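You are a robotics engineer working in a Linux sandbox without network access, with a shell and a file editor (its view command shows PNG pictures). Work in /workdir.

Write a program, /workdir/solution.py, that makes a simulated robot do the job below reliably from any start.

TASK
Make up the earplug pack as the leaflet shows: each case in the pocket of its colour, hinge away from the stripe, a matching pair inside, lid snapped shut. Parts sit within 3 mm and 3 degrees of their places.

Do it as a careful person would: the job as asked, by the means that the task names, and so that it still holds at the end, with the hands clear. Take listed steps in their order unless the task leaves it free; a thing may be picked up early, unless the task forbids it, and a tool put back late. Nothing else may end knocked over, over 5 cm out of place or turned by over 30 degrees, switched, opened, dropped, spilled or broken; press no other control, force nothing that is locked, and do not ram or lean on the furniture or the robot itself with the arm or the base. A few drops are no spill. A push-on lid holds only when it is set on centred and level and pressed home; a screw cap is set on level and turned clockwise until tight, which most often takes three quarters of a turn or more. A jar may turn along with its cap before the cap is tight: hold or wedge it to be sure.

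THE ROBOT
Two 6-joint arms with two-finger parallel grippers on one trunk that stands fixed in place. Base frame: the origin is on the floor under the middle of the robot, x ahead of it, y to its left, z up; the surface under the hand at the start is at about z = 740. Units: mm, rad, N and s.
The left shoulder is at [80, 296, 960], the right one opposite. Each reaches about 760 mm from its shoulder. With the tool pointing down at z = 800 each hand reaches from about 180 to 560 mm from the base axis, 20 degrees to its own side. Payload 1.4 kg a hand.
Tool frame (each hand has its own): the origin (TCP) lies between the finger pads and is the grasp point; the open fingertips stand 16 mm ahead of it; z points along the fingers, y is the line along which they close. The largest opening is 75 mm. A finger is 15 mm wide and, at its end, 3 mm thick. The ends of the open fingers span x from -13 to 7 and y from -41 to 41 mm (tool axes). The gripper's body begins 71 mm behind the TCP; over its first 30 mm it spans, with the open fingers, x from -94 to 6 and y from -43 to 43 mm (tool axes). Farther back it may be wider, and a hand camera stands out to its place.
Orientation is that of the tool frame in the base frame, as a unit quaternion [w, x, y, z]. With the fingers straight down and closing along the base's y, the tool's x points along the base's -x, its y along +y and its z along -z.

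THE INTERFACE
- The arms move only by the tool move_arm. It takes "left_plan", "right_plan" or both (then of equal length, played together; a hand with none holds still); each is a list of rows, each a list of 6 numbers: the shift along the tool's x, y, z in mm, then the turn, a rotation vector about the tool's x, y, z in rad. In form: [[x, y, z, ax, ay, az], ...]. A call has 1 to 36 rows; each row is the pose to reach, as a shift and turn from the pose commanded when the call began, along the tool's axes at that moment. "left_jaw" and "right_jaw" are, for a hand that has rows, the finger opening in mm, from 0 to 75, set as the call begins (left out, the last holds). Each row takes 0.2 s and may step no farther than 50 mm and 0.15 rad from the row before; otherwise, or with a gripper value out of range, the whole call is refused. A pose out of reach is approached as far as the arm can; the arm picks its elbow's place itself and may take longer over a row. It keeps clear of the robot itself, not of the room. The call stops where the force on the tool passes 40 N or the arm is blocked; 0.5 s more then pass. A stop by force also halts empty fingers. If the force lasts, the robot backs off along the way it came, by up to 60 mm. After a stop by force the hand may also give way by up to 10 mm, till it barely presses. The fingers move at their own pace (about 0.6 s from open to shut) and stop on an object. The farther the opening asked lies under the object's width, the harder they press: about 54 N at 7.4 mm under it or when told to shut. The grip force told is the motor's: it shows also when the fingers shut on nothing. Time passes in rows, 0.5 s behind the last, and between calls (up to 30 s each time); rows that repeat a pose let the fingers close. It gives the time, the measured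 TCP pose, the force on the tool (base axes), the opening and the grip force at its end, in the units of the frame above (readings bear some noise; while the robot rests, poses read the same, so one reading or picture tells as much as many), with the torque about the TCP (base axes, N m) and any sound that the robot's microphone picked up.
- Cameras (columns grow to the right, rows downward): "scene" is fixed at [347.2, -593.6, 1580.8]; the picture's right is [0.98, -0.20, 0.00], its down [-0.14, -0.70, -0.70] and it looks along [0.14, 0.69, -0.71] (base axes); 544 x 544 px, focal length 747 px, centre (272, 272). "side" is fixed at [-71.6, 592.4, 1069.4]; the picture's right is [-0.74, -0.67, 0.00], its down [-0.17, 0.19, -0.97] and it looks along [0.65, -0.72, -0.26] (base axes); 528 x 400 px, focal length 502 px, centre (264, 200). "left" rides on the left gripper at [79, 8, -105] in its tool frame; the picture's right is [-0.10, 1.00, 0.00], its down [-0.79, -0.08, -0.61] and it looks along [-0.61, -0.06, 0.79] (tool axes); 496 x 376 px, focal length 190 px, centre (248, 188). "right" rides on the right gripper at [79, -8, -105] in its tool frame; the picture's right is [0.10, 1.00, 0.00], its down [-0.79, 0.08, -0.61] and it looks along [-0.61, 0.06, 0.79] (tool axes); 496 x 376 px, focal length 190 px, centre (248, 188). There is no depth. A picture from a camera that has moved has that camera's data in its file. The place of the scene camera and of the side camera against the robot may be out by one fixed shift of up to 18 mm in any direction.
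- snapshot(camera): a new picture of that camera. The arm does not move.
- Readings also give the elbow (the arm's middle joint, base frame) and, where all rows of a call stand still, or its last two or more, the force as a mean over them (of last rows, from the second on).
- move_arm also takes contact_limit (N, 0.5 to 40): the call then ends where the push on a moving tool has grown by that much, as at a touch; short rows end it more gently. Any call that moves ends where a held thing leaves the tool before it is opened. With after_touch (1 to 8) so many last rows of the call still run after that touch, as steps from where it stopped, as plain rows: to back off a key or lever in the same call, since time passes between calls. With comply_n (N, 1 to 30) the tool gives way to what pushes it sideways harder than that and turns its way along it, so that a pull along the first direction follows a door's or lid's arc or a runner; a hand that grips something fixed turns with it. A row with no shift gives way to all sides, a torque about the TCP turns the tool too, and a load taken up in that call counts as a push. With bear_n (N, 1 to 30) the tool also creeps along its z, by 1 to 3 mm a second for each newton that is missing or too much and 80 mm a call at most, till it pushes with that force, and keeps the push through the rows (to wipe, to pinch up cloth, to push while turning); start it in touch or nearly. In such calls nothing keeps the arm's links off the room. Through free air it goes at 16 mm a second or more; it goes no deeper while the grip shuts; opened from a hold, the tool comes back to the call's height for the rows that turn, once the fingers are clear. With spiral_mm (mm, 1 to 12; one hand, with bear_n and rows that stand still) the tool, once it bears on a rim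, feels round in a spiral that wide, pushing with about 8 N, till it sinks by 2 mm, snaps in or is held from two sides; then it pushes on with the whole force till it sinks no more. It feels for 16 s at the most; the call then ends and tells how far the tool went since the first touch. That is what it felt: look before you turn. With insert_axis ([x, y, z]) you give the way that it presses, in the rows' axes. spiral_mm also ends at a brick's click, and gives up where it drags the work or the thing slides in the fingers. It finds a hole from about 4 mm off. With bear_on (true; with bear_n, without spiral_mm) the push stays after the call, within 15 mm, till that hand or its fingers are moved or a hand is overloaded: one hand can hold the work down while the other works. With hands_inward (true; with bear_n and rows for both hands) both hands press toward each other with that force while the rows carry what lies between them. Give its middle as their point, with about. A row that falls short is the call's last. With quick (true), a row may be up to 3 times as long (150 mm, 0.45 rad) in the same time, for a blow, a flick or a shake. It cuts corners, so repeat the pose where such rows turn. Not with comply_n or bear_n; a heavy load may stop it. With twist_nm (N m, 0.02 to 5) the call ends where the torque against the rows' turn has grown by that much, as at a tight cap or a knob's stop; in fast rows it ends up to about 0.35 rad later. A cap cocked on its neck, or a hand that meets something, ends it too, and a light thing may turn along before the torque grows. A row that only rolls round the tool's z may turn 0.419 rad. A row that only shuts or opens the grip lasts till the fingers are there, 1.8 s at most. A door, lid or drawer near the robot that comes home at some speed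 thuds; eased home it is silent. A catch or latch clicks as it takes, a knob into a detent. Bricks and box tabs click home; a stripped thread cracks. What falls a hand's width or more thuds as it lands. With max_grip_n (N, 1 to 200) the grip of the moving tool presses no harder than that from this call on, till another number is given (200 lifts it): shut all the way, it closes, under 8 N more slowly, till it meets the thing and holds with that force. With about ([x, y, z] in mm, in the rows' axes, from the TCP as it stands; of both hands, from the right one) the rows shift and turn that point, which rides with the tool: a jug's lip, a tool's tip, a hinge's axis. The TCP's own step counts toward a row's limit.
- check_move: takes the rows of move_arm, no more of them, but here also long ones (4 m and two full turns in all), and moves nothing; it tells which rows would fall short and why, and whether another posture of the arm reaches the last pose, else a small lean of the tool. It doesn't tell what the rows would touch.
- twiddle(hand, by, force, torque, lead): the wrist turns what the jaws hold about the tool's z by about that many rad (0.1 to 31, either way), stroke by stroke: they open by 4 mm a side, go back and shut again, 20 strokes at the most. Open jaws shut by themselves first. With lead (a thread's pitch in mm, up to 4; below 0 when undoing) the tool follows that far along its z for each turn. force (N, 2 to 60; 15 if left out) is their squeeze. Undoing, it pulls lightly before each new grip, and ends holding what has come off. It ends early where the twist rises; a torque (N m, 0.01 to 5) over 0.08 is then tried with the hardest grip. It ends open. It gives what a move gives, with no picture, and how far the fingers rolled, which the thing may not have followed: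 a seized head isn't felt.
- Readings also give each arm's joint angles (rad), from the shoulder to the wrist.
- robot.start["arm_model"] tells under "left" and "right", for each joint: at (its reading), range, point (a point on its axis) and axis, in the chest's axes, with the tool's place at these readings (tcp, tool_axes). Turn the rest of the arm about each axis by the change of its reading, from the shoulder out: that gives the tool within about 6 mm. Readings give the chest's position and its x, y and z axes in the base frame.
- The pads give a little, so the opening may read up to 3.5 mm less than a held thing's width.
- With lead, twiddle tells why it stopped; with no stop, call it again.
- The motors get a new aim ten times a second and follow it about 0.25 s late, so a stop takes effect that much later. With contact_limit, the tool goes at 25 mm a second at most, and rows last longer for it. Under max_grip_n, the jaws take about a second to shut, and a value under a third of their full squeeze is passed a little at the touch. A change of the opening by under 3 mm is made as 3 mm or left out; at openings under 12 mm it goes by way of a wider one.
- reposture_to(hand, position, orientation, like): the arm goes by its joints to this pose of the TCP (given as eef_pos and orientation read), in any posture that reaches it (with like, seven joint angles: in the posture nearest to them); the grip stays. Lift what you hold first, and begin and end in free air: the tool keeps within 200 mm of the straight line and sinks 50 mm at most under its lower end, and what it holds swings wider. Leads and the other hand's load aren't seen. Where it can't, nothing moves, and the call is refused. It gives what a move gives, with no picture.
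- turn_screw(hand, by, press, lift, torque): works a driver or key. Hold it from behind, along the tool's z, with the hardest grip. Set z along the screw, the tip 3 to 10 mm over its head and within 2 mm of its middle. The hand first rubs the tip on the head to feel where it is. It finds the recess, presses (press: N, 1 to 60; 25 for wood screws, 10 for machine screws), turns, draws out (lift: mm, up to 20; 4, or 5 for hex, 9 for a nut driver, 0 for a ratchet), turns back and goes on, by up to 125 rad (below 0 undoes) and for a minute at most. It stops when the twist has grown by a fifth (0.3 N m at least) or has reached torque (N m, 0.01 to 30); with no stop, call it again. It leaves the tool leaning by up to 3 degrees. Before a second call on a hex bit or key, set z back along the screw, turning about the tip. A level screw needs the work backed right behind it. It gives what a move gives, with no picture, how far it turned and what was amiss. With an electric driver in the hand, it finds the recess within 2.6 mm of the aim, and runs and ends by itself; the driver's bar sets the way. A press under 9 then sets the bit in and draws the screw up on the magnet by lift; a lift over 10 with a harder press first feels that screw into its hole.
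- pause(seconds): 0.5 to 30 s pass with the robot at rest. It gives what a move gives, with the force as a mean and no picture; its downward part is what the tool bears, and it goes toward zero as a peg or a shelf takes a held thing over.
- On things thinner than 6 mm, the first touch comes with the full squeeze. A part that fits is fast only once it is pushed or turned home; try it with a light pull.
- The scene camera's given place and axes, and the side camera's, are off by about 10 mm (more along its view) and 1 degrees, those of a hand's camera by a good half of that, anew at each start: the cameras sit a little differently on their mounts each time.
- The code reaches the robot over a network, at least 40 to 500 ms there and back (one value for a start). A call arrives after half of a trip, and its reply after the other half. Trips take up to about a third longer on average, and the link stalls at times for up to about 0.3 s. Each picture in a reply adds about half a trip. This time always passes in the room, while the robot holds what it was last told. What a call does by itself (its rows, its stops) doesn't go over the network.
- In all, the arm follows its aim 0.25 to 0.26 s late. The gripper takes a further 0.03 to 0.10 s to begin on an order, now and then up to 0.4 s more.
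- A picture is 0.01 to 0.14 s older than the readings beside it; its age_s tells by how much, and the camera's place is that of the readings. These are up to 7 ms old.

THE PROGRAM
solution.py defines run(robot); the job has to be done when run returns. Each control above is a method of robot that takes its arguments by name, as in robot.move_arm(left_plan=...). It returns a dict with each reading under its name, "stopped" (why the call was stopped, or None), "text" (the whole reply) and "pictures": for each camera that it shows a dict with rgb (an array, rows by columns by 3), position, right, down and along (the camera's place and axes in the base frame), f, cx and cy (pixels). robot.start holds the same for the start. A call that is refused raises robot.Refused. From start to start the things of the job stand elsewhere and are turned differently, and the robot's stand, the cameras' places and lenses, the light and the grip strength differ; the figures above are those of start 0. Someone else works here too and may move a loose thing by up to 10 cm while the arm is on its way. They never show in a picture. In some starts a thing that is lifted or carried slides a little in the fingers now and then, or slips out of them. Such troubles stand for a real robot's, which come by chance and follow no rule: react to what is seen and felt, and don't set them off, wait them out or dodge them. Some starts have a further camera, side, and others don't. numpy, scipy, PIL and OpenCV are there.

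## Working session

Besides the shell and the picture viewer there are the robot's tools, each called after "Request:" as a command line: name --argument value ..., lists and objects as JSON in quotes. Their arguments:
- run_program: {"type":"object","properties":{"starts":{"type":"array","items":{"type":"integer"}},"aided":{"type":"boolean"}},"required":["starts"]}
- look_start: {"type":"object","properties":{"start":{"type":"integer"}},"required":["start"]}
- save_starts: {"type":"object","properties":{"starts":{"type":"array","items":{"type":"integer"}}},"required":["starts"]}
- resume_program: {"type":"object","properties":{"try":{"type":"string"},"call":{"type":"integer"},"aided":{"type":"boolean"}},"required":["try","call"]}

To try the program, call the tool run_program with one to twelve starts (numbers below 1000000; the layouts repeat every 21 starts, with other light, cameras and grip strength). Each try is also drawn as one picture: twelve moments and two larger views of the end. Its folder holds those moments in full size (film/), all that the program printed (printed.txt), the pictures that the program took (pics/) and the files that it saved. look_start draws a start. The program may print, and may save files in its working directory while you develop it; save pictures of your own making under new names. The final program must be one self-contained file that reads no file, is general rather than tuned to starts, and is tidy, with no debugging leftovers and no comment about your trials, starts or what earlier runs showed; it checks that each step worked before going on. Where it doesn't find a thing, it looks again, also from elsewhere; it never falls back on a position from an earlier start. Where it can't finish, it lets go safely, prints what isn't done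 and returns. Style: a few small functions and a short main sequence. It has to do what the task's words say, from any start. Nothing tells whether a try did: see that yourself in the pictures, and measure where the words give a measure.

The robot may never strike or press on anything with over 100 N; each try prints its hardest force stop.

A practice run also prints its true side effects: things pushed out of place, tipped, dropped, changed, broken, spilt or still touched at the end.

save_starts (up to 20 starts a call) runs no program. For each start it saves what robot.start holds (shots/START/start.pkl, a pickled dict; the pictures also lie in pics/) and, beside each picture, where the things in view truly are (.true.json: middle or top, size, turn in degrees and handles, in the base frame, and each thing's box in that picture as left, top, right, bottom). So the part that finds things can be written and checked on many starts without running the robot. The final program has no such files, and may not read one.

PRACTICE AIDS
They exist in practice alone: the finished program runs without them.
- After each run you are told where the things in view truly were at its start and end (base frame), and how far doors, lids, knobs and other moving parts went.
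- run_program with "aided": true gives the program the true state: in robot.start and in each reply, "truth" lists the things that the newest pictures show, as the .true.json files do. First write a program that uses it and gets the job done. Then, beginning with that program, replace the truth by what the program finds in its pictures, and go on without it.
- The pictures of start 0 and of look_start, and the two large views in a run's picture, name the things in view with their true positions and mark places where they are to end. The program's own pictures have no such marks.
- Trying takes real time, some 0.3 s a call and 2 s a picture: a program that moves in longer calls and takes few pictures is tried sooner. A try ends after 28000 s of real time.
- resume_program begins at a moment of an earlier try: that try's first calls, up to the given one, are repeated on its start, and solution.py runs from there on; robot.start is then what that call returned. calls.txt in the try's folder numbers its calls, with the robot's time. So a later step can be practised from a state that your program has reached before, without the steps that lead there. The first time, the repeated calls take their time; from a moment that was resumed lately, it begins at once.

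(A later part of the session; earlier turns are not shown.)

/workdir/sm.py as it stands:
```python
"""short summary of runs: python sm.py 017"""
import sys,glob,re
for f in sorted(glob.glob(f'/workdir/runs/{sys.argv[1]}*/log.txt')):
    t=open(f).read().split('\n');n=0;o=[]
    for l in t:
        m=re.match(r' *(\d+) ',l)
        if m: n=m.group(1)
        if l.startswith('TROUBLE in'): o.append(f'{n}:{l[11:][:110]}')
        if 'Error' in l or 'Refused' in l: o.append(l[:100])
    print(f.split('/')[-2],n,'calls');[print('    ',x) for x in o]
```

Request:
run_program --starts '[1050,1051,1052,1053,1054,1055,1056,1057,1058,1059]' --aided true

```text
start 1050: the program ran to its end; ended at 399 s after 211 calls; force stops 0; side effects: none; picture: runs/042_start1050/film.png
truly, at the start (base frame, mm): tinted case middle [535.0, 245.0, 756.0], turned -90.0 degrees; silicone plug middle [438.0, -28.0, 766.0], turned -90.0 degrees; silicone plug middle [438.0, 236.0, 766.0], turned -90.0 degrees; tinted case middle [535.0, -155.0, 756.0], turned -90.0 degrees; silicone plug middle [438.0, 140.0, 766.0], turned -90.0 degrees; silicone plug middle [438.0, -124.0, 766.0], turned -90.0 degrees; tinted case middle [535.0, 315.0, 756.0], turned -90.0 degrees; silicone plug middle [438.0, 188.0, 766.0], turned -90.0 degrees; silicone plug middle [438.0, 20.0, 766.0], turned -90.0 degrees; tinted case middle [535.0, -85.0, 756.0], turned -90.0 degrees; silicone plug middle [438.0, -76.0, 766.0], turned -90.0 degrees; silicone plug middle [438.0, 284.0, 766.0], turned -90.0 degrees; yellow pyjama top middle [480.0, -566.0, 768.0], its own corners (two of the hem, then the upper outer ends) [[417.0, -548.0, 742.0], [446.0, -635.0, 742.0], [476.0, -662.0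, 741.0], [436.0, -483.0, 741.0]], the middle of its top edge [580.0, -586.0, 742.0], 20% lying open; red case lid middle [571.0, 245.0, 767.0], turned to 146.3 degrees (shut 0.0, open 170.0); earplug board middle [510.0, 80.0, 751.0], turned -90.0 degrees; green case lid middle [571.0, 315.0, 767.0], turned to 146.3 degrees (shut 0.0, open 170.0)
truly, at the end (base frame, mm): tinted case middle [546.0, 163.0, 760.0], turned -90.0 degrees; silicone plug middle [438.0, -28.0, 766.0], turned -90.0 degrees; silicone plug middle [438.0, 236.0, 766.0], turned -90.0 degrees; tinted case middle [545.0, 108.0, 760.0], turned -90.0 degrees; silicone plug middle [438.0, 140.0, 766.0], turned -90.0 degrees; silicone plug middle [438.0, -124.0, 766.0], turned -90.0 degrees; tinted case middle [545.0, 53.0, 760.0], turned -90.0 degrees; silicone plug middle [438.0, 188.0, 766.0], turned -90.0 degrees; silicone plug middle [438.0, 20.0, 766.0], turned -90.0 degrees; tinted case middle [546.0, -3.0, 760.0], turned -90.0 degrees; silicone plug middle [438.0, -76.0, 766.0], turned -90.0 degrees; silicone plug middle [438.0, 284.0, 766.0], turned -90.0 degrees; blue case lid middle [582.0, -3.0, 771.0], turned to 147.2 degrees (shut 0.0, open 170.0); green case lid middle [581.0, 53.0, 771.0], turned to 147.1 degrees (shut 0.0, open 170.0); pack tray middle [540.0, 80.0, 755.0], turned -90.0 degrees; earplug board middle [510.0, 80.0, 751.0], turned -90.0 degrees
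truly, parts that move: red case lid turns from 0 (shut) to 170 (open) degrees: 146.3 at the start, 146.3 to 147.4 on the way, 147.4 at the end; green case lid turns from 0 (shut) to 170 (open) degrees: 146.3 at the start, 146.3 to 147.1 on the way, 147.1 at the end; yellow case lid turns from 0 (shut) to 170 (open) degrees: 146.3 at the start, 146.3 to 147.3 on the way, 147.3 at the end; blue case lid turns from 0 (shut) to 170 (open) degrees: 146.3 at the start, 146.3 to 147.2 on the way, 147.2 at the end
None None None None

start 1051: the program ran to its end; ended at 590 s after 293 calls; force stops 0; side effects: none; picture: runs/042_start1051/film.png
truly, at the start (base frame, mm): tinted case middle [535.0, 145.0, 756.0], turned -90.0 degrees; silicone plug middle [438.0, -128.0, 766.0], turned -90.0 degrees; silicone plug middle [438.0, 136.0, 766.0], turned -90.0 degrees; tinted case middle [535.0, -255.0, 756.0], turned -90.0 degrees; silicone plug middle [438.0, 40.0, 766.0], turned -90.0 degrees; silicone plug middle [438.0, -224.0, 766.0], turned -90.0 degrees; tinted case middle [535.0, 215.0, 756.0], turned -90.0 degrees; silicone plug middle [438.0, 88.0, 766.0], turned -90.0 degrees; silicone plug middle [438.0, -80.0, 766.0], turned -90.0 degrees; tinted case middle [535.0, -185.0, 756.0], turned -90.0 degrees; silicone plug middle [438.0, -176.0, 766.0], turned -90.0 degrees; silicone plug middle [438.0, 184.0, 766.0], turned -90.0 degrees; yellow pyjama top middle [480.0, -666.0, 768.0], its own corners (two of the hem, then the upper outer ends) [[417.0, -648.0, 742.0], [446.0, -736.0, 742.0], [477.0, -763.0, 741.0], [437.0, -583.0, 741.0]], the middle of its top edge [583.0, -689.0, 754.0], 21% lying open; yellow case lid middle [571.0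, -255.0, 767.0], turned to 146.3 degrees (shut 0.0, open 170.0); green case lid middle [571.0, 215.0, 767.0], turned to 146.3 degrees (shut 0.0, open 170.0)
truly, at the end (base frame, mm): tinted case middle [546.0, 63.0, 760.0], turned -90.0 degrees; silicone plug middle [438.0, -128.0, 766.0], turned -90.0 degrees; silicone plug middle [438.0, 136.0, 766.0], turned -90.0 degrees; tinted case middle [545.0, 8.0, 760.0], turned -90.0 degrees; silicone plug middle [438.0, 40.0, 766.0], turned -90.0 degrees; silicone plug middle [438.0, -224.0, 766.0], turned -90.0 degrees; tinted case middle [545.0, -48.0, 760.0], turned -90.0 degrees; silicone plug middle [438.0, 88.0, 766.0], turned -90.0 degrees; silicone plug middle [438.0, -80.0, 766.0], turned -90.0 degrees; tinted case middle [545.0, -102.0, 760.0], turned -90.0 degrees; silicone plug middle [438.0, -176.0, 766.0], turned -90.0 degrees; silicone plug middle [438.0, 184.0, 766.0], turned -90.0 degrees; blue case lid middle [581.0, -102.0, 771.0], turned to 148.1 degrees (shut 0.0, open 170.0); green case lid middle [581.0, -48.0, 771.0], turned to 148.4 degrees (shut 0.0, open 170.0); pack tray middle [540.0, -20.0, 755.0], turned -90.0 degrees; earplug board middle [510.0, -20.0, 751.0], turned -90.0 degrees
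truly, parts that move: yellow case lid turns from 0 (shut) to 170 (open) degrees: 146.3 at the start, 146.3 to 147.7 on the way, 147.7 at the end; green case lid turns from 0 (shut) to 170 (open) degrees: 146.3 at the start, 146.3 to 148.4 on the way, 148.4 at the end; blue case lid turns from 0 (shut) to 170 (open) degrees: 146.3 at the start, 146.3 to 148.1 on the way, 148.1 at the end; red case lid turns from 0 (shut) to 170 (open) degrees: 146.3 at the start, 141.8 to 146.7 on the way, 145.8 at the end
None None None None

start 1052: the program ran to its end; ended at 542 s after 249 calls; force stops 0; side effects: none; picture: runs/042_start1052/film.png
truly, at the start (base frame, mm): tinted case middle [535.0, 245.0, 756.0], turned -90.0 degrees; silicone plug middle [438.0, -28.0, 766.0], turned -90.0 degrees; silicone plug middle [438.0, 236.0, 766.0], turned -90.0 degrees; tinted case middle [535.0, -155.0, 756.0], turned -90.0 degrees; silicone plug middle [438.0, 140.0, 766.0], turned -90.0 degrees; silicone plug middle [438.0, -124.0, 766.0], turned -90.0 degrees; tinted case middle [535.0, 315.0, 756.0], turned -90.0 degrees; silicone plug middle [438.0, 188.0, 766.0], turned -90.0 degrees; silicone plug middle [438.0, 20.0, 766.0], turned -90.0 degrees; tinted case middle [535.0, -85.0, 756.0], turned -90.0 degrees; silicone plug middle [438.0, -76.0, 766.0], turned -90.0 degrees; silicone plug middle [438.0, 284.0, 766.0], turned -90.0 degrees; blue case lid middle [571.0, -85.0, 767.0], turned to 146.3 degrees (shut 0.0, open 170.0); yellow case lid middle [571.0, -155.0, 767.0], turned to 146.3 degrees (shut 0.0, open 170.0); earplug board middle [510.0, 80.0, 751.0], turned -90.0 degrees; pack tray middle [540.0, 80.0, 755.0], turned -90.0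 degrees
truly, at the end (base frame, mm): tinted case middle [583.0, 222.0, 756.0], turned 76.0 degrees; silicone plug middle [438.0, -28.0, 766.0], turned -90.0 degrees; silicone plug middle [438.0, 236.0, 766.0], turned -89.0 degrees; tinted case middle [545.0, 108.0, 760.0], turned -90.0 degrees; silicone plug middle [438.0, 140.0, 766.0], turned -90.0 degrees; silicone plug middle [438.0, -124.0, 766.0], turned -90.0 degrees; tinted case middle [546.0, 53.0, 760.0], turned -90.0 degrees; silicone plug middle [438.0, 188.0, 766.0], turned -90.0 degrees; silicone plug middle [434.0, 21.0, 766.0], turned -81.0 degrees; tinted case middle [544.0, -3.0, 760.0], turned -90.0 degrees; silicone plug middle [438.0, -76.0, 766.0], turned -90.0 degrees; silicone plug middle [438.0, 284.0, 766.0], turned -89.0 degrees; blue case lid middle [580.0, -2.0, 771.0], turned to 147.2 degrees (shut 0.0, open 170.0); green case lid middle [582.0, 53.0, 771.0], turned to 147.1 degrees (shut 0.0, open 170.0); pack tray middle [540.0, 80.0, 755.0], turned -90.0 degrees; earplug board middle [510.0, 80.0, 751.0], turned -90.0 degrees
truly, parts that move: blue case lid turns from 0 (shut) to 170 (open) degrees: 146.3 at the start, 146.3 to 147.2 on the way, 147.2 at the end; yellow case lid turns from 0 (shut) to 170 (open) degrees: 146.3 at the start, 146.3 to 149.2 on the way, 149.2 at the end; green case lid turns from 0 (shut) to 170 (open) degrees: 146.3 at the start, 146.3 to 147.1 on the way, 147.1 at the end; red case lid turns from 0 (shut) to 170 (open) degrees: 146.3 at the start, 146.3 to 147.6 on the way, 147.6 at the end
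no arm reaches the red case None None None

start 1053: the program ran to its end; ended at 605 s after 301 calls; force stops 0; side effects: none; picture: runs/042_start1053/film.png
truly, at the start (base frame, mm): tinted case middle [535.0, 195.0, 756.0], turned -90.0 degrees; silicone plug middle [438.0, -78.0, 766.0], turned -90.0 degrees; silicone plug middle [438.0, 186.0, 766.0], turned -90.0 degrees; tinted case middle [535.0, -205.0, 756.0], turned -90.0 degrees; silicone plug middle [438.0, 90.0, 766.0], turned -90.0 degrees; silicone plug middle [438.0, -174.0, 766.0], turned -90.0 degrees; tinted case middle [535.0, 265.0, 756.0], turned -90.0 degrees; silicone plug middle [438.0, 138.0, 766.0], turned -90.0 degrees; silicone plug middle [438.0, -30.0, 766.0], turned -90.0 degrees; tinted case middle [535.0, -135.0, 756.0], turned -90.0 degrees; silicone plug middle [438.0, -126.0, 766.0], turned -90.0 degrees; silicone plug middle [438.0, 234.0, 766.0], turned -90.0 degrees; earplug board middle [510.0, 30.0, 751.0], turned -90.0 degrees; yellow pyjama top middle [480.0, -616.0, 768.0], its own corners (two of the hem, then the upper outer ends) [[417.0, -598.0, 742.0], [446.0, -685.0, 742.0], [476.0, -712.0, 741.0], [436.0, -533.0, 741.0]], the middle of its top edge [580.0, -636.0, 742.0], 20% lying open; red case lid middle [571.0, 195.0, 767.0], turned to 146.3 degrees (shut 0.0, open 170.0); pack tray middle [540.0, 30.0, 755.0], turned -90.0 degrees
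truly, at the end (base frame, mm): tinted case middle [546.0, 113.0, 760.0], turned -90.0 degrees; silicone plug middle [438.0, -78.0, 766.0], turned -90.0 degrees; silicone plug middle [438.0, 186.0, 766.0], turned -90.0 degrees; tinted case middle [544.0, 58.0, 760.0], turned -89.0 degrees; silicone plug middle [438.0, 90.0, 766.0], turned -90.0 degrees; silicone plug middle [438.0, -174.0, 766.0], turned -90.0 degrees; tinted case middle [544.0, 3.0, 760.0], turned -90.0 degrees; silicone plug middle [438.0, 138.0, 766.0], turned -90.0 degrees; silicone plug middle [438.0, -30.0, 766.0], turned -90.0 degrees; tinted case middle [591.0, -101.0, 764.0], turned 176.0 degrees; silicone plug middle [438.0, -126.0, 766.0], turned -90.0 degrees; silicone plug middle [438.0, 234.0, 766.0], turned -90.0 degrees; green case lid middle [580.0, 3.0, 771.0], turned to 147.8 degrees (shut 0.0, open 170.0); blue case lid middle [588.0, -137.0, 754.0], turned to 150.9 degrees (shut 0.0, open 170.0); pack tray middle [540.0, 30.0, 755.0], turned -90.0 degrees; earplug board middle [510.0, 30.0, 751.0], turned -90.0 degrees
truly, parts that move: red case lid turns from 0 (shut) to 170 (open) degrees: 146.3 at the start, 146.3 to 147.4 on the way, 147.4 at the end; yellow case lid turns from 0 (shut) to 170 (open) degrees: 146.3 at the start, 146.3 to 148.6 on the way, 148.6 at the end; blue case lid turns from 0 (shut) to 170 (open) degrees: 146.3 at the start, 146.3 to 150.9 on the way, 150.9 at the end; green case lid turns from 0 (shut) to 170 (open) degrees: 146.3 at the start, 146.3 to 147.8 on the way, 147.8 at the end
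None None None the blue case isn't where it was

start 1054: the program ran to its end; ended at 522 s after 258 calls; force stops 0; side effects: none; picture: runs/042_start1054/film.png
truly, at the start (base frame, mm): tinted case middle [535.0, 95.0, 756.0], turned -90.0 degrees; silicone plug middle [438.0, -178.0, 766.0], turned -90.0 degrees; silicone plug middle [438.0, 86.0, 766.0], turned -90.0 degrees; tinted case middle [535.0, -305.0, 756.0], turned -90.0 degrees; silicone plug middle [438.0, -10.0, 766.0], turned -90.0 degrees; silicone plug middle [438.0, -274.0, 766.0], turned -90.0 degrees; tinted case middle [535.0, 165.0, 756.0], turned -90.0 degrees; silicone plug middle [438.0, 38.0, 766.0], turned -90.0 degrees; silicone plug middle [438.0, -130.0, 766.0], turned -90.0 degrees; tinted case middle [535.0, -235.0, 756.0], turned -90.0 degrees; silicone plug middle [438.0, -226.0, 766.0], turned -90.0 degrees; silicone plug middle [438.0, 134.0, 766.0], turned -90.0 degrees; earplug board middle [510.0, -70.0, 751.0], turned -90.0 degrees; blue case lid middle [571.0, -235.0, 767.0], turned to 146.3 degrees (shut 0.0, open 170.0); pack tray middle [540.0, -70.0, 755.0], turned -90.0 degrees; yellow case lid middle [571.0, -305.0, 767.0], turned to 146.3 degrees (shut 0.0, open 170.0)
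truly, at the end (base frame, mm): tinted case middle [545.0, 12.0, 760.0], turned -91.0 degrees; silicone plug middle [438.0, -178.0, 766.0], turned -90.0 degrees; silicone plug middle [438.0, 86.0, 766.0], turned -90.0 degrees; tinted case middle [544.0, -43.0, 760.0], turned -91.0 degrees; silicone plug middle [438.0, -10.0, 766.0], turned -90.0 degrees; silicone plug middle [438.0, -274.0, 766.0], turned -90.0 degrees; tinted case middle [544.0, -97.0, 760.0], turned -90.0 degrees; silicone plug middle [434.0, 38.0, 766.0], turned -98.0 degrees; silicone plug middle [438.0, -130.0, 766.0], turned -90.0 degrees; tinted case middle [544.0, -152.0, 760.0], turned -91.0 degrees; silicone plug middle [438.0, -226.0, 766.0], turned -90.0 degrees; silicone plug middle [438.0, 134.0, 766.0], turned -90.0 degrees; blue case lid middle [580.0, -153.0, 771.0], turned to 148.2 degrees (shut 0.0, open 170.0); green case lid middle [580.0, -97.0, 771.0], turned to 148.2 degrees (shut 0.0, open 170.0); pack tray middle [540.0, -70.0, 755.0], turned -90.0 degrees; earplug board middle [510.0, -70.0, 751.0], turned -90.0 degrees
truly, parts that move: blue case lid turns from 0 (shut) to 170 (open) degrees: 146.3 at the start, 146.3 to 148.2 on the way, 148.2 at the end; yellow case lid turns from 0 (shut) to 170 (open) degrees: 146.3 at the start, 146.3 to 147.1 on the way, 147.1 at the end; red case lid turns from 0 (shut) to 170 (open) degrees: 146.3 at the start, 146.3 to 147.1 on the way, 147.1 at the end; green case lid turns from 0 (shut) to 170 (open) degrees: 146.3 at the start, 146.3 to 148.2 on the way, 148.2 at the end
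None None None None

start 1055: the program ran to its end; ended at 358 s after 205 calls; force stops 0; side effects: none; picture: runs/042_start1055/film.png
truly, at the start (base frame, mm): tinted case middle [535.0, 195.0, 756.0], turned -90.0 degrees; silicone plug middle [438.0, -78.0, 766.0], turned -90.0 degrees; silicone plug middle [438.0, 186.0, 766.0], turned -90.0 degrees; tinted case middle [535.0, -205.0, 756.0], turned -90.0 degrees; silicone plug middle [438.0, 90.0, 766.0], turned -90.0 degrees; silicone plug middle [438.0, -174.0, 766.0], turned -90.0 degrees; tinted case middle [535.0, 265.0, 756.0], turned -90.0 degrees; silicone plug middle [438.0, 138.0, 766.0], turned -90.0 degrees; silicone plug middle [438.0, -30.0, 766.0], turned -90.0 degrees; tinted case middle [535.0, -135.0, 756.0], turned -90.0 degrees; silicone plug middle [438.0, -126.0, 766.0], turned -90.0 degrees; silicone plug middle [438.0, 234.0, 766.0], turned -90.0 degrees; yellow pyjama top middle [480.0, -616.0, 768.0], its own corners (two of the hem, then the upper outer ends) [[417.0, -598.0, 742.0], [446.0, -685.0, 742.0], [476.0, -712.0, 741.0], [436.0, -533.0, 741.0]], the middle of its top edge [580.0, -636.0, 742.0], 20% lying open; yellow case lid middle [571.0, -205.0, 767.0], turned to 146.3 degrees (shut 0.0, open 170.0); green case lid middle [571.0, 265.0, 767.0], turned to 146.3 degrees (shut 0.0, open 170.0); folded pyjama top middle [678.0, -466.0, 782.0], turned 65.0 degrees
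truly, at the end (base frame, mm): tinted case middle [545.0, 113.0, 760.0], turned -89.0 degrees; silicone plug middle [438.0, -78.0, 766.0], turned -90.0 degrees; silicone plug middle [438.0, 186.0, 766.0], turned -90.0 degrees; tinted case middle [544.0, 58.0, 760.0], turned -89.0 degrees; silicone plug middle [438.0, 90.0, 766.0], turned -90.0 degrees; silicone plug middle [438.0, -174.0, 766.0], turned -90.0 degrees; tinted case middle [546.0, 3.0, 760.0], turned -90.0 degrees; silicone plug middle [438.0, 138.0, 766.0], turned -90.0 degrees; silicone plug middle [438.0, -30.0, 766.0], turned -90.0 degrees; tinted case middle [545.0, -52.0, 760.0], turned -90.0 degrees; silicone plug middle [438.0, -126.0, 766.0], turned -90.0 degrees; silicone plug middle [438.0, 234.0, 766.0], turned -90.0 degrees; blue case lid middle [581.0, -52.0, 771.0], turned to 147.3 degrees (shut 0.0, open 170.0); green case lid middle [582.0, 3.0, 771.0], turned to 146.9 degrees (shut 0.0, open 170.0); pack tray middle [540.0, 30.0, 755.0], turned -90.0 degrees; earplug board middle [510.0, 30.0, 751.0], turned -90.0 degrees
truly, parts that move: yellow case lid turns from 0 (shut) to 170 (open) degrees: 146.3 at the start, 146.3 to 147.7 on the way, 147.7 at the end; green case lid turns from 0 (shut) to 170 (open) degrees: 146.3 at the start, 146.3 to 146.9 on the way, 146.9 at the end; blue case lid turns from 0 (shut) to 170 (open) degrees: 146.3 at the start, 146.3 to 147.4 on the way, 147.3 at the end; red case lid turns from 0 (shut) to 170 (open) degrees: 146.3 at the start, 146.3 to 147.1 on the way, 147.1 at the end
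None None None None

start 1056: the program ran to its end; ended at 445 s after 212 calls; force stops 0; side effects: none; picture: runs/042_start1056/film.png
truly, at the start (base frame, mm): tinted case middle [535.0, 195.0, 756.0], turned -90.0 degrees; silicone plug middle [438.0, -78.0, 766.0], turned -90.0 degrees; silicone plug middle [438.0, 186.0, 766.0], turned -90.0 degrees; tinted case middle [535.0, -205.0, 756.0], turned -90.0 degrees; silicone plug middle [438.0, 90.0, 766.0], turned -90.0 degrees; silicone plug middle [438.0, -174.0, 766.0], turned -90.0 degrees; tinted case middle [535.0, 265.0, 756.0], turned -90.0 degrees; silicone plug middle [438.0, 138.0, 766.0], turned -90.0 degrees; silicone plug middle [438.0, -30.0, 766.0], turned -90.0 degrees; tinted case middle [535.0, -135.0, 756.0], turned -90.0 degrees; silicone plug middle [438.0, -126.0, 766.0], turned -90.0 degrees; silicone plug middle [438.0, 234.0, 766.0], turned -90.0 degrees; yellow pyjama top middle [479.0, -616.0, 769.0], its own corners (two of the hem, then the upper outer ends) [[417.0, -598.0, 742.0], [446.0, -686.0, 742.0], [476.0, -713.0, 741.0], [437.0, -533.0, 741.0]], the middle of its top edge [580.0, -633.0, 747.0], 20% lying open; earplug board middle [510.0, 30.0, 751.0], turned -90.0 degrees; pack tray middle [540.0, 30.0, 755.0], turned -90.0 degrees; red case lid middle [571.0, 195.0, 767.0], turned to 146.3 degrees (shut 0.0, open 170.0)
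truly, at the end (base frame, mm): tinted case middle [545.0, 113.0, 760.0], turned -91.0 degrees; silicone plug middle [438.0, -78.0, 766.0], turned -90.0 degrees; silicone plug middle [438.0, 186.0, 766.0], turned -90.0 degrees; tinted case middle [546.0, 57.0, 760.0], turned -90.0 degrees; silicone plug middle [438.0, 90.0, 766.0], turned -90.0 degrees; silicone plug middle [438.0, -174.0, 766.0], turned -90.0 degrees; tinted case middle [545.0, 3.0, 760.0], turned -90.0 degrees; silicone plug middle [438.0, 138.0, 766.0], turned -90.0 degrees; silicone plug middle [438.0, -30.0, 766.0], turned -90.0 degrees; tinted case middle [545.0, -53.0, 760.0], turned -90.0 degrees; silicone plug middle [438.0, -126.0, 766.0], turned -90.0 degrees; silicone plug middle [438.0, 234.0, 766.0], turned -90.0 degrees; blue case lid middle [581.0, -53.0, 771.0], turned to 147.4 degrees (shut 0.0, open 170.0); green case lid middle [581.0, 4.0, 771.0], turned to 148.0 degrees (shut 0.0, open 170.0); pack tray middle [540.0, 30.0, 755.0], turned -90.0 degrees; earplug board middle [510.0, 30.0, 751.0], turned -90.0 degrees
truly, parts that move: red case lid turns from 0 (shut) to 170 (open) degrees: 146.3 at the start, 146.3 to 147.3 on the way, 147.3 at the end; yellow case lid turns from 0 (shut) to 170 (open) degrees: 146.3 at the start, 146.3 to 147 on the way, 147 at the end; green case lid turns from 0 (shut) to 170 (open) degrees: 146.3 at the start, 146.3 to 148 on the way, 148 at the end; blue case lid turns from 0 (shut) to 170 (open) degrees: 146.3 at the start, 146.3 to 147.4 on the way, 147.4 at the end
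None None None None

start 1057: the program ran to its end; ended at 643 s after 292 calls; force stops 0; side effects: none; picture: runs/042_start1057/film.png
truly, at the start (base frame, mm): tinted case middle [535.0, 195.0, 756.0], turned -90.0 degrees; silicone plug middle [438.0, -78.0, 766.0], turned -90.0 degrees; silicone plug middle [438.0, 186.0, 766.0], turned -90.0 degrees; tinted case middle [535.0, -205.0, 756.0], turned -90.0 degrees; silicone plug middle [438.0, 90.0, 766.0], turned -90.0 degrees; silicone plug middle [438.0, -174.0, 766.0], turned -90.0 degrees; tinted case middle [535.0, 265.0, 756.0], turned -90.0 degrees; silicone plug middle [438.0, 138.0, 766.0], turned -90.0 degrees; silicone plug middle [438.0, -30.0, 766.0], turned -90.0 degrees; tinted case middle [535.0, -135.0, 756.0], turned -90.0 degrees; silicone plug middle [438.0, -126.0, 766.0], turned -90.0 degrees; silicone plug middle [438.0, 234.0, 766.0], turned -90.0 degrees; red case lid middle [571.0, 195.0, 767.0], turned to 146.3 degrees (shut 0.0, open 170.0); green case lid middle [571.0, 265.0, 767.0], turned to 146.3 degrees (shut 0.0, open 170.0); earplug board middle [510.0, 30.0, 751.0], turned -90.0 degrees; pack tray middle [540.0, 30.0, 755.0], turned -90.0 degrees
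truly, at the end (base frame, mm): tinted case middle [544.0, 113.0, 760.0], turned -91.0 degrees; silicone plug middle [438.0, -78.0, 766.0], turned -90.0 degrees; silicone plug middle [438.0, 186.0, 766.0], turned -90.0 degrees; tinted case middle [543.0, 57.0, 760.0], turned -90.0 degrees; silicone plug middle [438.0, 90.0, 766.0], turned -90.0 degrees; silicone plug middle [438.0, -174.0, 766.0], turned -90.0 degrees; tinted case middle [543.0, 2.0, 760.0], turned -91.0 degrees; silicone plug middle [438.0, -30.0, 766.0], turned -90.0 degrees; tinted case middle [543.0, -52.0, 760.0], turned -90.0 degrees; silicone plug middle [438.0, -126.0, 766.0], turned -90.0 degrees; silicone plug middle [438.0, 234.0, 766.0], turned -90.0 degrees; blue case lid middle [579.0, -52.0, 771.0], turned to 147.3 degrees (shut 0.0, open 170.0); green case lid middle [579.0, 2.0, 771.0], turned to 148.0 degrees (shut 0.0, open 170.0); pack tray middle [539.0, 30.0, 755.0], turned -90.0 degrees; earplug board middle [510.0, 30.0, 751.0], turned -90.0 degrees; yellow case lid middle [579.0, 57.0, 771.0], turned to 147.9 degrees (shut 0.0, open 170.0)
truly, parts that move: red case lid turns from 0 (shut) to 170 (open) degrees: 146.3 at the start, 146.3 to 148.3 on the way, 148.3 at the end; green case lid turns from 0 (shut) to 170 (open) degrees: 146.3 at the start, 146.3 to 148 on the way, 148 at the end; yellow case lid turns from 0 (shut) to 170 (open) degrees: 146.3 at the start, 146.3 to 147.9 on the way, 147.9 at the end; blue case lid turns from 0 (shut) to 170 (open) degrees: 146.3 at the start, 146.3 to 147.3 on the way, 147.3 at the end
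None None None None

start 1058: the program ran to its end; ended at 658 s after 286 calls; force stops 0; side effects: none; picture: runs/042_start1058/film.png
truly, at the start (base frame, mm): tinted case middle [535.0, 195.0, 756.0], turned -90.0 degrees; silicone plug middle [438.0, -78.0, 766.0], turned -90.0 degrees; silicone plug middle [438.0, 186.0, 766.0], turned -90.0 degrees; tinted case middle [535.0, -205.0, 756.0], turned -90.0 degrees; silicone plug middle [438.0, 90.0, 766.0], turned -90.0 degrees; silicone plug middle [438.0, -174.0, 766.0], turned -90.0 degrees; tinted case middle [535.0, 265.0, 756.0], turned -90.0 degrees; silicone plug middle [438.0, 138.0, 766.0], turned -90.0 degrees; silicone plug middle [438.0, -30.0, 766.0], turned -90.0 degrees; tinted case middle [535.0, -135.0, 756.0], turned -90.0 degrees; silicone plug middle [438.0, -126.0, 766.0], turned -90.0 degrees; silicone plug middle [438.0, 234.0, 766.0], turned -90.0 degrees; blue case lid middle [571.0, -135.0, 767.0], turned to 146.3 degrees (shut 0.0, open 170.0); earplug board middle [510.0, 30.0, 751.0], turned -90.0 degrees; yellow case lid middle [571.0, -205.0, 767.0], turned to 146.3 degrees (shut 0.0, open 170.0); pack tray middle [540.0, 30.0, 755.0], turned -90.0 degrees
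truly, at the end (base frame, mm): tinted case middle [544.0, 112.0, 760.0], turned -90.0 degrees; silicone plug middle [438.0, -78.0, 766.0], turned -90.0 degrees; silicone plug middle [438.0, 186.0, 766.0], turned -90.0 degrees; tinted case middle [544.0, 58.0, 760.0], turned -90.0 degrees; silicone plug middle [438.0, 90.0, 766.0], turned -90.0 degrees; silicone plug middle [438.0, -174.0, 766.0], turned -90.0 degrees; tinted case middle [543.0, 3.0, 760.0], turned -90.0 degrees; silicone plug middle [437.0, 137.0, 766.0], turned -96.0 degrees; silicone plug middle [438.0, -30.0, 766.0], turned -90.0 degrees; tinted case middle [544.0, -52.0, 760.0], turned -90.0 degrees; silicone plug middle [438.0, -126.0, 766.0], turned -90.0 degrees; silicone plug middle [438.0, 234.0, 766.0], turned -90.0 degrees; blue case lid middle [579.0, -52.0, 771.0], turned to 147.2 degrees (shut 0.0, open 170.0); green case lid middle [580.0, 3.0, 770.0], turned to 150.8 degrees (shut 0.0, open 170.0); pack tray middle [539.0, 30.0, 755.0], turned -90.0 degrees; earplug board middle [510.0, 30.0, 751.0], turned -90.0 degrees
truly, parts that move: blue case lid turns from 0 (shut) to 170 (open) degrees: 146.3 at the start, 146.3 to 147.2 on the way, 147.2 at the end; yellow case lid turns from 0 (shut) to 170 (open) degrees: 146.3 at the start, 146.3 to 147.7 on the way, 147.7 at the end; red case lid turns from 0 (shut) to 170 (open) degrees: 146.3 at the start, 146.3 to 147.7 on the way, 147.7 at the end; green case lid turns from 0 (shut) to 170 (open) degrees: 146.3 at the start, 146.3 to 150.9 on the way, 150.8 at the end
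None None None None

start 1059: the program ran to its end; ended at 429 s after 217 calls; force stops 0; side effects: none; picture: runs/042_start1059/film.png
truly, at the start (base frame, mm): tinted case middle [535.0, 195.0, 756.0], turned -90.0 degrees; silicone plug middle [438.0, -78.0, 766.0], turned -90.0 degrees; silicone plug middle [438.0, 186.0, 766.0], turned -90.0 degrees; tinted case middle [535.0, -205.0, 756.0], turned -90.0 degrees; silicone plug middle [438.0, 90.0, 766.0], turned -90.0 degrees; silicone plug middle [438.0, -174.0, 766.0], turned -90.0 degrees; tinted case middle [535.0, 265.0, 756.0], turned -90.0 degrees; silicone plug middle [438.0, 138.0, 766.0], turned -90.0 degrees; silicone plug middle [438.0, -30.0, 766.0], turned -90.0 degrees; tinted case middle [535.0, -135.0, 756.0], turned -90.0 degrees; silicone plug middle [438.0, -126.0, 766.0], turned -90.0 degrees; silicone plug middle [438.0, 234.0, 766.0], turned -90.0 degrees; blue case lid middle [571.0, -135.0, 767.0], turned to 146.3 degrees (shut 0.0, open 170.0); earplug board middle [510.0, 30.0, 751.0], turned -90.0 degrees; yellow case lid middle [571.0, -205.0, 767.0], turned to 146.3 degrees (shut 0.0, open 170.0); pack tray middle [540.0, 30.0, 755.0], turned -90.0 degrees
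truly, at the end (base frame, mm): tinted case middle [545.0, 113.0, 760.0], turned -90.0 degrees; silicone plug middle [438.0, -78.0, 766.0], turned -90.0 degrees; silicone plug middle [438.0, 186.0, 766.0], turned -90.0 degrees; tinted case middle [544.0, 57.0, 760.0], turned -91.0 degrees; silicone plug middle [438.0, 90.0, 766.0], turned -90.0 degrees; silicone plug middle [438.0, -174.0, 766.0], turned -90.0 degrees; tinted case middle [545.0, 3.0, 760.0], turned -90.0 degrees; silicone plug middle [438.0, 138.0, 766.0], turned -90.0 degrees; silicone plug middle [438.0, -30.0, 766.0], turned -90.0 degrees; tinted case middle [545.0, -53.0, 760.0], turned -90.0 degrees; silicone plug middle [438.0, -126.0, 766.0], turned -90.0 degrees; silicone plug middle [438.0, 234.0, 766.0], turned -90.0 degrees; blue case lid middle [581.0, -53.0, 770.0], turned to 150.7 degrees (shut 0.0, open 170.0); green case lid middle [581.0, 3.0, 771.0], turned to 148.0 degrees (shut 0.0, open 170.0); pack tray middle [540.0, 30.0, 755.0], turned -90.0 degrees; earplug board middle [510.0, 30.0, 751.0], turned -90.0 degrees
truly, parts that move: blue case lid turns from 0 (shut) to 170 (open) degrees: 146.3 at the start, 146.3 to 151.1 on the way, 150.7 at the end; yellow case lid turns from 0 (shut) to 170 (open) degrees: 146.3 at the start, 146.3 to 147 on the way, 147 at the end; green case lid turns from 0 (shut) to 170 (open) degrees: 146.3 at the start, 146.3 to 148 on the way, 148 at the end; red case lid turns from 0 (shut) to 170 (open) degrees: 146.3 at the start, 146.3 to 149 on the way, 149 at the end
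None None None None
```

```bash
cd /workdir && ls && cat build.sh && wc -l p*.py hooks.py
```

```text
__pycache__
base0.py
base1.py
build.sh
c2.py
cams.pkl
dev.py
e1.py
e10.py
e11.py
e12.py
e13.py
e14.py
e15.py
e16.py
e17.py
e18.py
e19.py
e2.py
e20.py
e21.py
e22.py
e3.py
e4.py
e5.py
e6.py
e7.py
e8.py
e9.py
hooks.py
incase.pkl
kin.py
la.py
lead.py
mont.py
off.py
old
old_p6.py
p1_geom.py
p2_shapes.py
p3_view.py
p4_find.py
p5_arm.py
p6_hand.py
p7_task.py
pic.py
pics
pl.py
runs
shots
show.py
sm.py
solution.py
start0
t1.py
t10.py
t11.py
t12.py
t13.py
t14.py
t15.py
t2.py
t20.py
t21.py
t22.py
t23.py
t24.py
t25.py
t26.py
t27.py
t28.py
t29.py
t3.py
t30.py
t31.py
t32.py
t33.py
t34.py
t35.py
t36.py
t37.py
t38.py
t39.py
t4.py
t40.py
t41.py
t42.py
t43.py
t44.py
t45.py
t46.py
t47.py
t48.py
t49.py
t5.py
t50.py
t51.py
t52.py
t53.py
t54.py
t55.py
t56.py
t57.py
t58.py
t59.py
t6.py
t60.py
t61.py
t7.py
t8.py
t9.py
tt.py
v
v1.py
#!/bin/sh
# ./build.sh [final] : concatenates the parts into solution.py
cd /workdir
cat p1_geom.py p2_shapes.py p3_view.py p4_find.py p5_arm.py p6_hand.py p7_task.py > solution.py
[ "$1" = final ] || cat $1 hooks.py >> solution.py
python -m py_compile solution.py
   63 p1_geom.py
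  114 p2_shapes.py
  199 p3_view.py
  219 p4_find.py
  255 p5_arm.py
  223 p6_hand.py
  255 p7_task.py
    6 pic.py
   21 pl.py
  116 hooks.py
 1471 total
```

```bash
cd /workdir && python sm.py 042 2>&1 | head -120
```

```text
042_start1050 211 calls
     35:pick the red case isn't where it was
     85:pick the yellow case isn't where it was
     146:pick the green case isn't where it was
     186:pick the blue case isn't where it was
042_start1051 293 calls
     36:pick the red case isn't where it was
     88:pick the yellow case isn't where it was
     92:pick the yellow case isn't where it was
     165:pick the green case isn't where it was
     175:pick the green case isn't where it was
     255:pick the blue case isn't where it was
042_start1052 249 calls
     66:pick the red case isn't where it was
     74:seat_case no arm reaches the red case
     76:seat_case no arm reaches the red case
     78:seat_case no arm reaches the red case
     80:seat_case no arm reaches the red case
     82:seat_case no arm reaches the red case
     118:pick the yellow case isn't where it was
     127:set_down the right arm stopped: stopped in row 25 (right hand): the held thing left the tool; the commanded po
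     185:pick the green case isn't where it was
     228:pick the blue case isn't where it was
042_start1053 301 calls
     32:pick the red case isn't where it was
     96:pick the yellow case isn't where it was
     177:pick the green case isn't where it was
     247:pick the blue case isn't where it was
     257:pick the blue case isn't where it was
     267:pick the blue case isn't where it was
     279:pick the blue case isn't where it was
     291:pick the blue case isn't where it was
     301:pick the blue case isn't where it was
042_start1054 258 calls
     34:pick the red case isn't where it was
     81:pick the yellow case isn't where it was
     139:pick the green case isn't where it was
     220:pick the blue case isn't where it was
042_start1055 205 calls
     34:pick the red case isn't where it was
     77:pick the yellow case isn't where it was
     133:pick the green case isn't where it was
     174:pick the blue case isn't where it was
042_start1056 212 calls
     39:pick the red case isn't where it was
     88:pick the yellow case isn't where it was
     128:pick the green case isn't where it was
     187:pick the blue case isn't where it was
042_start1057 292 calls
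     48:pick the red case isn't where it was
     123:pick the yellow case isn't where it was
     201:pick the green case isn't where it was
     267:pick the blue case isn't where it was
042_start1058 286 calls
     49:pick the red case isn't where it was
     130:pick the yellow case isn't where it was
     194:set_down the left arm can't reach there
     197:pick the green case isn't where it was
     261:pick the blue case isn't where it was
042_start1059 217 calls
     40:set_down the left arm can't reach there
     81:pick the yellow case isn't where it was
     143:pick the green case isn't where it was
     184:pick the blue case isn't where it was
```

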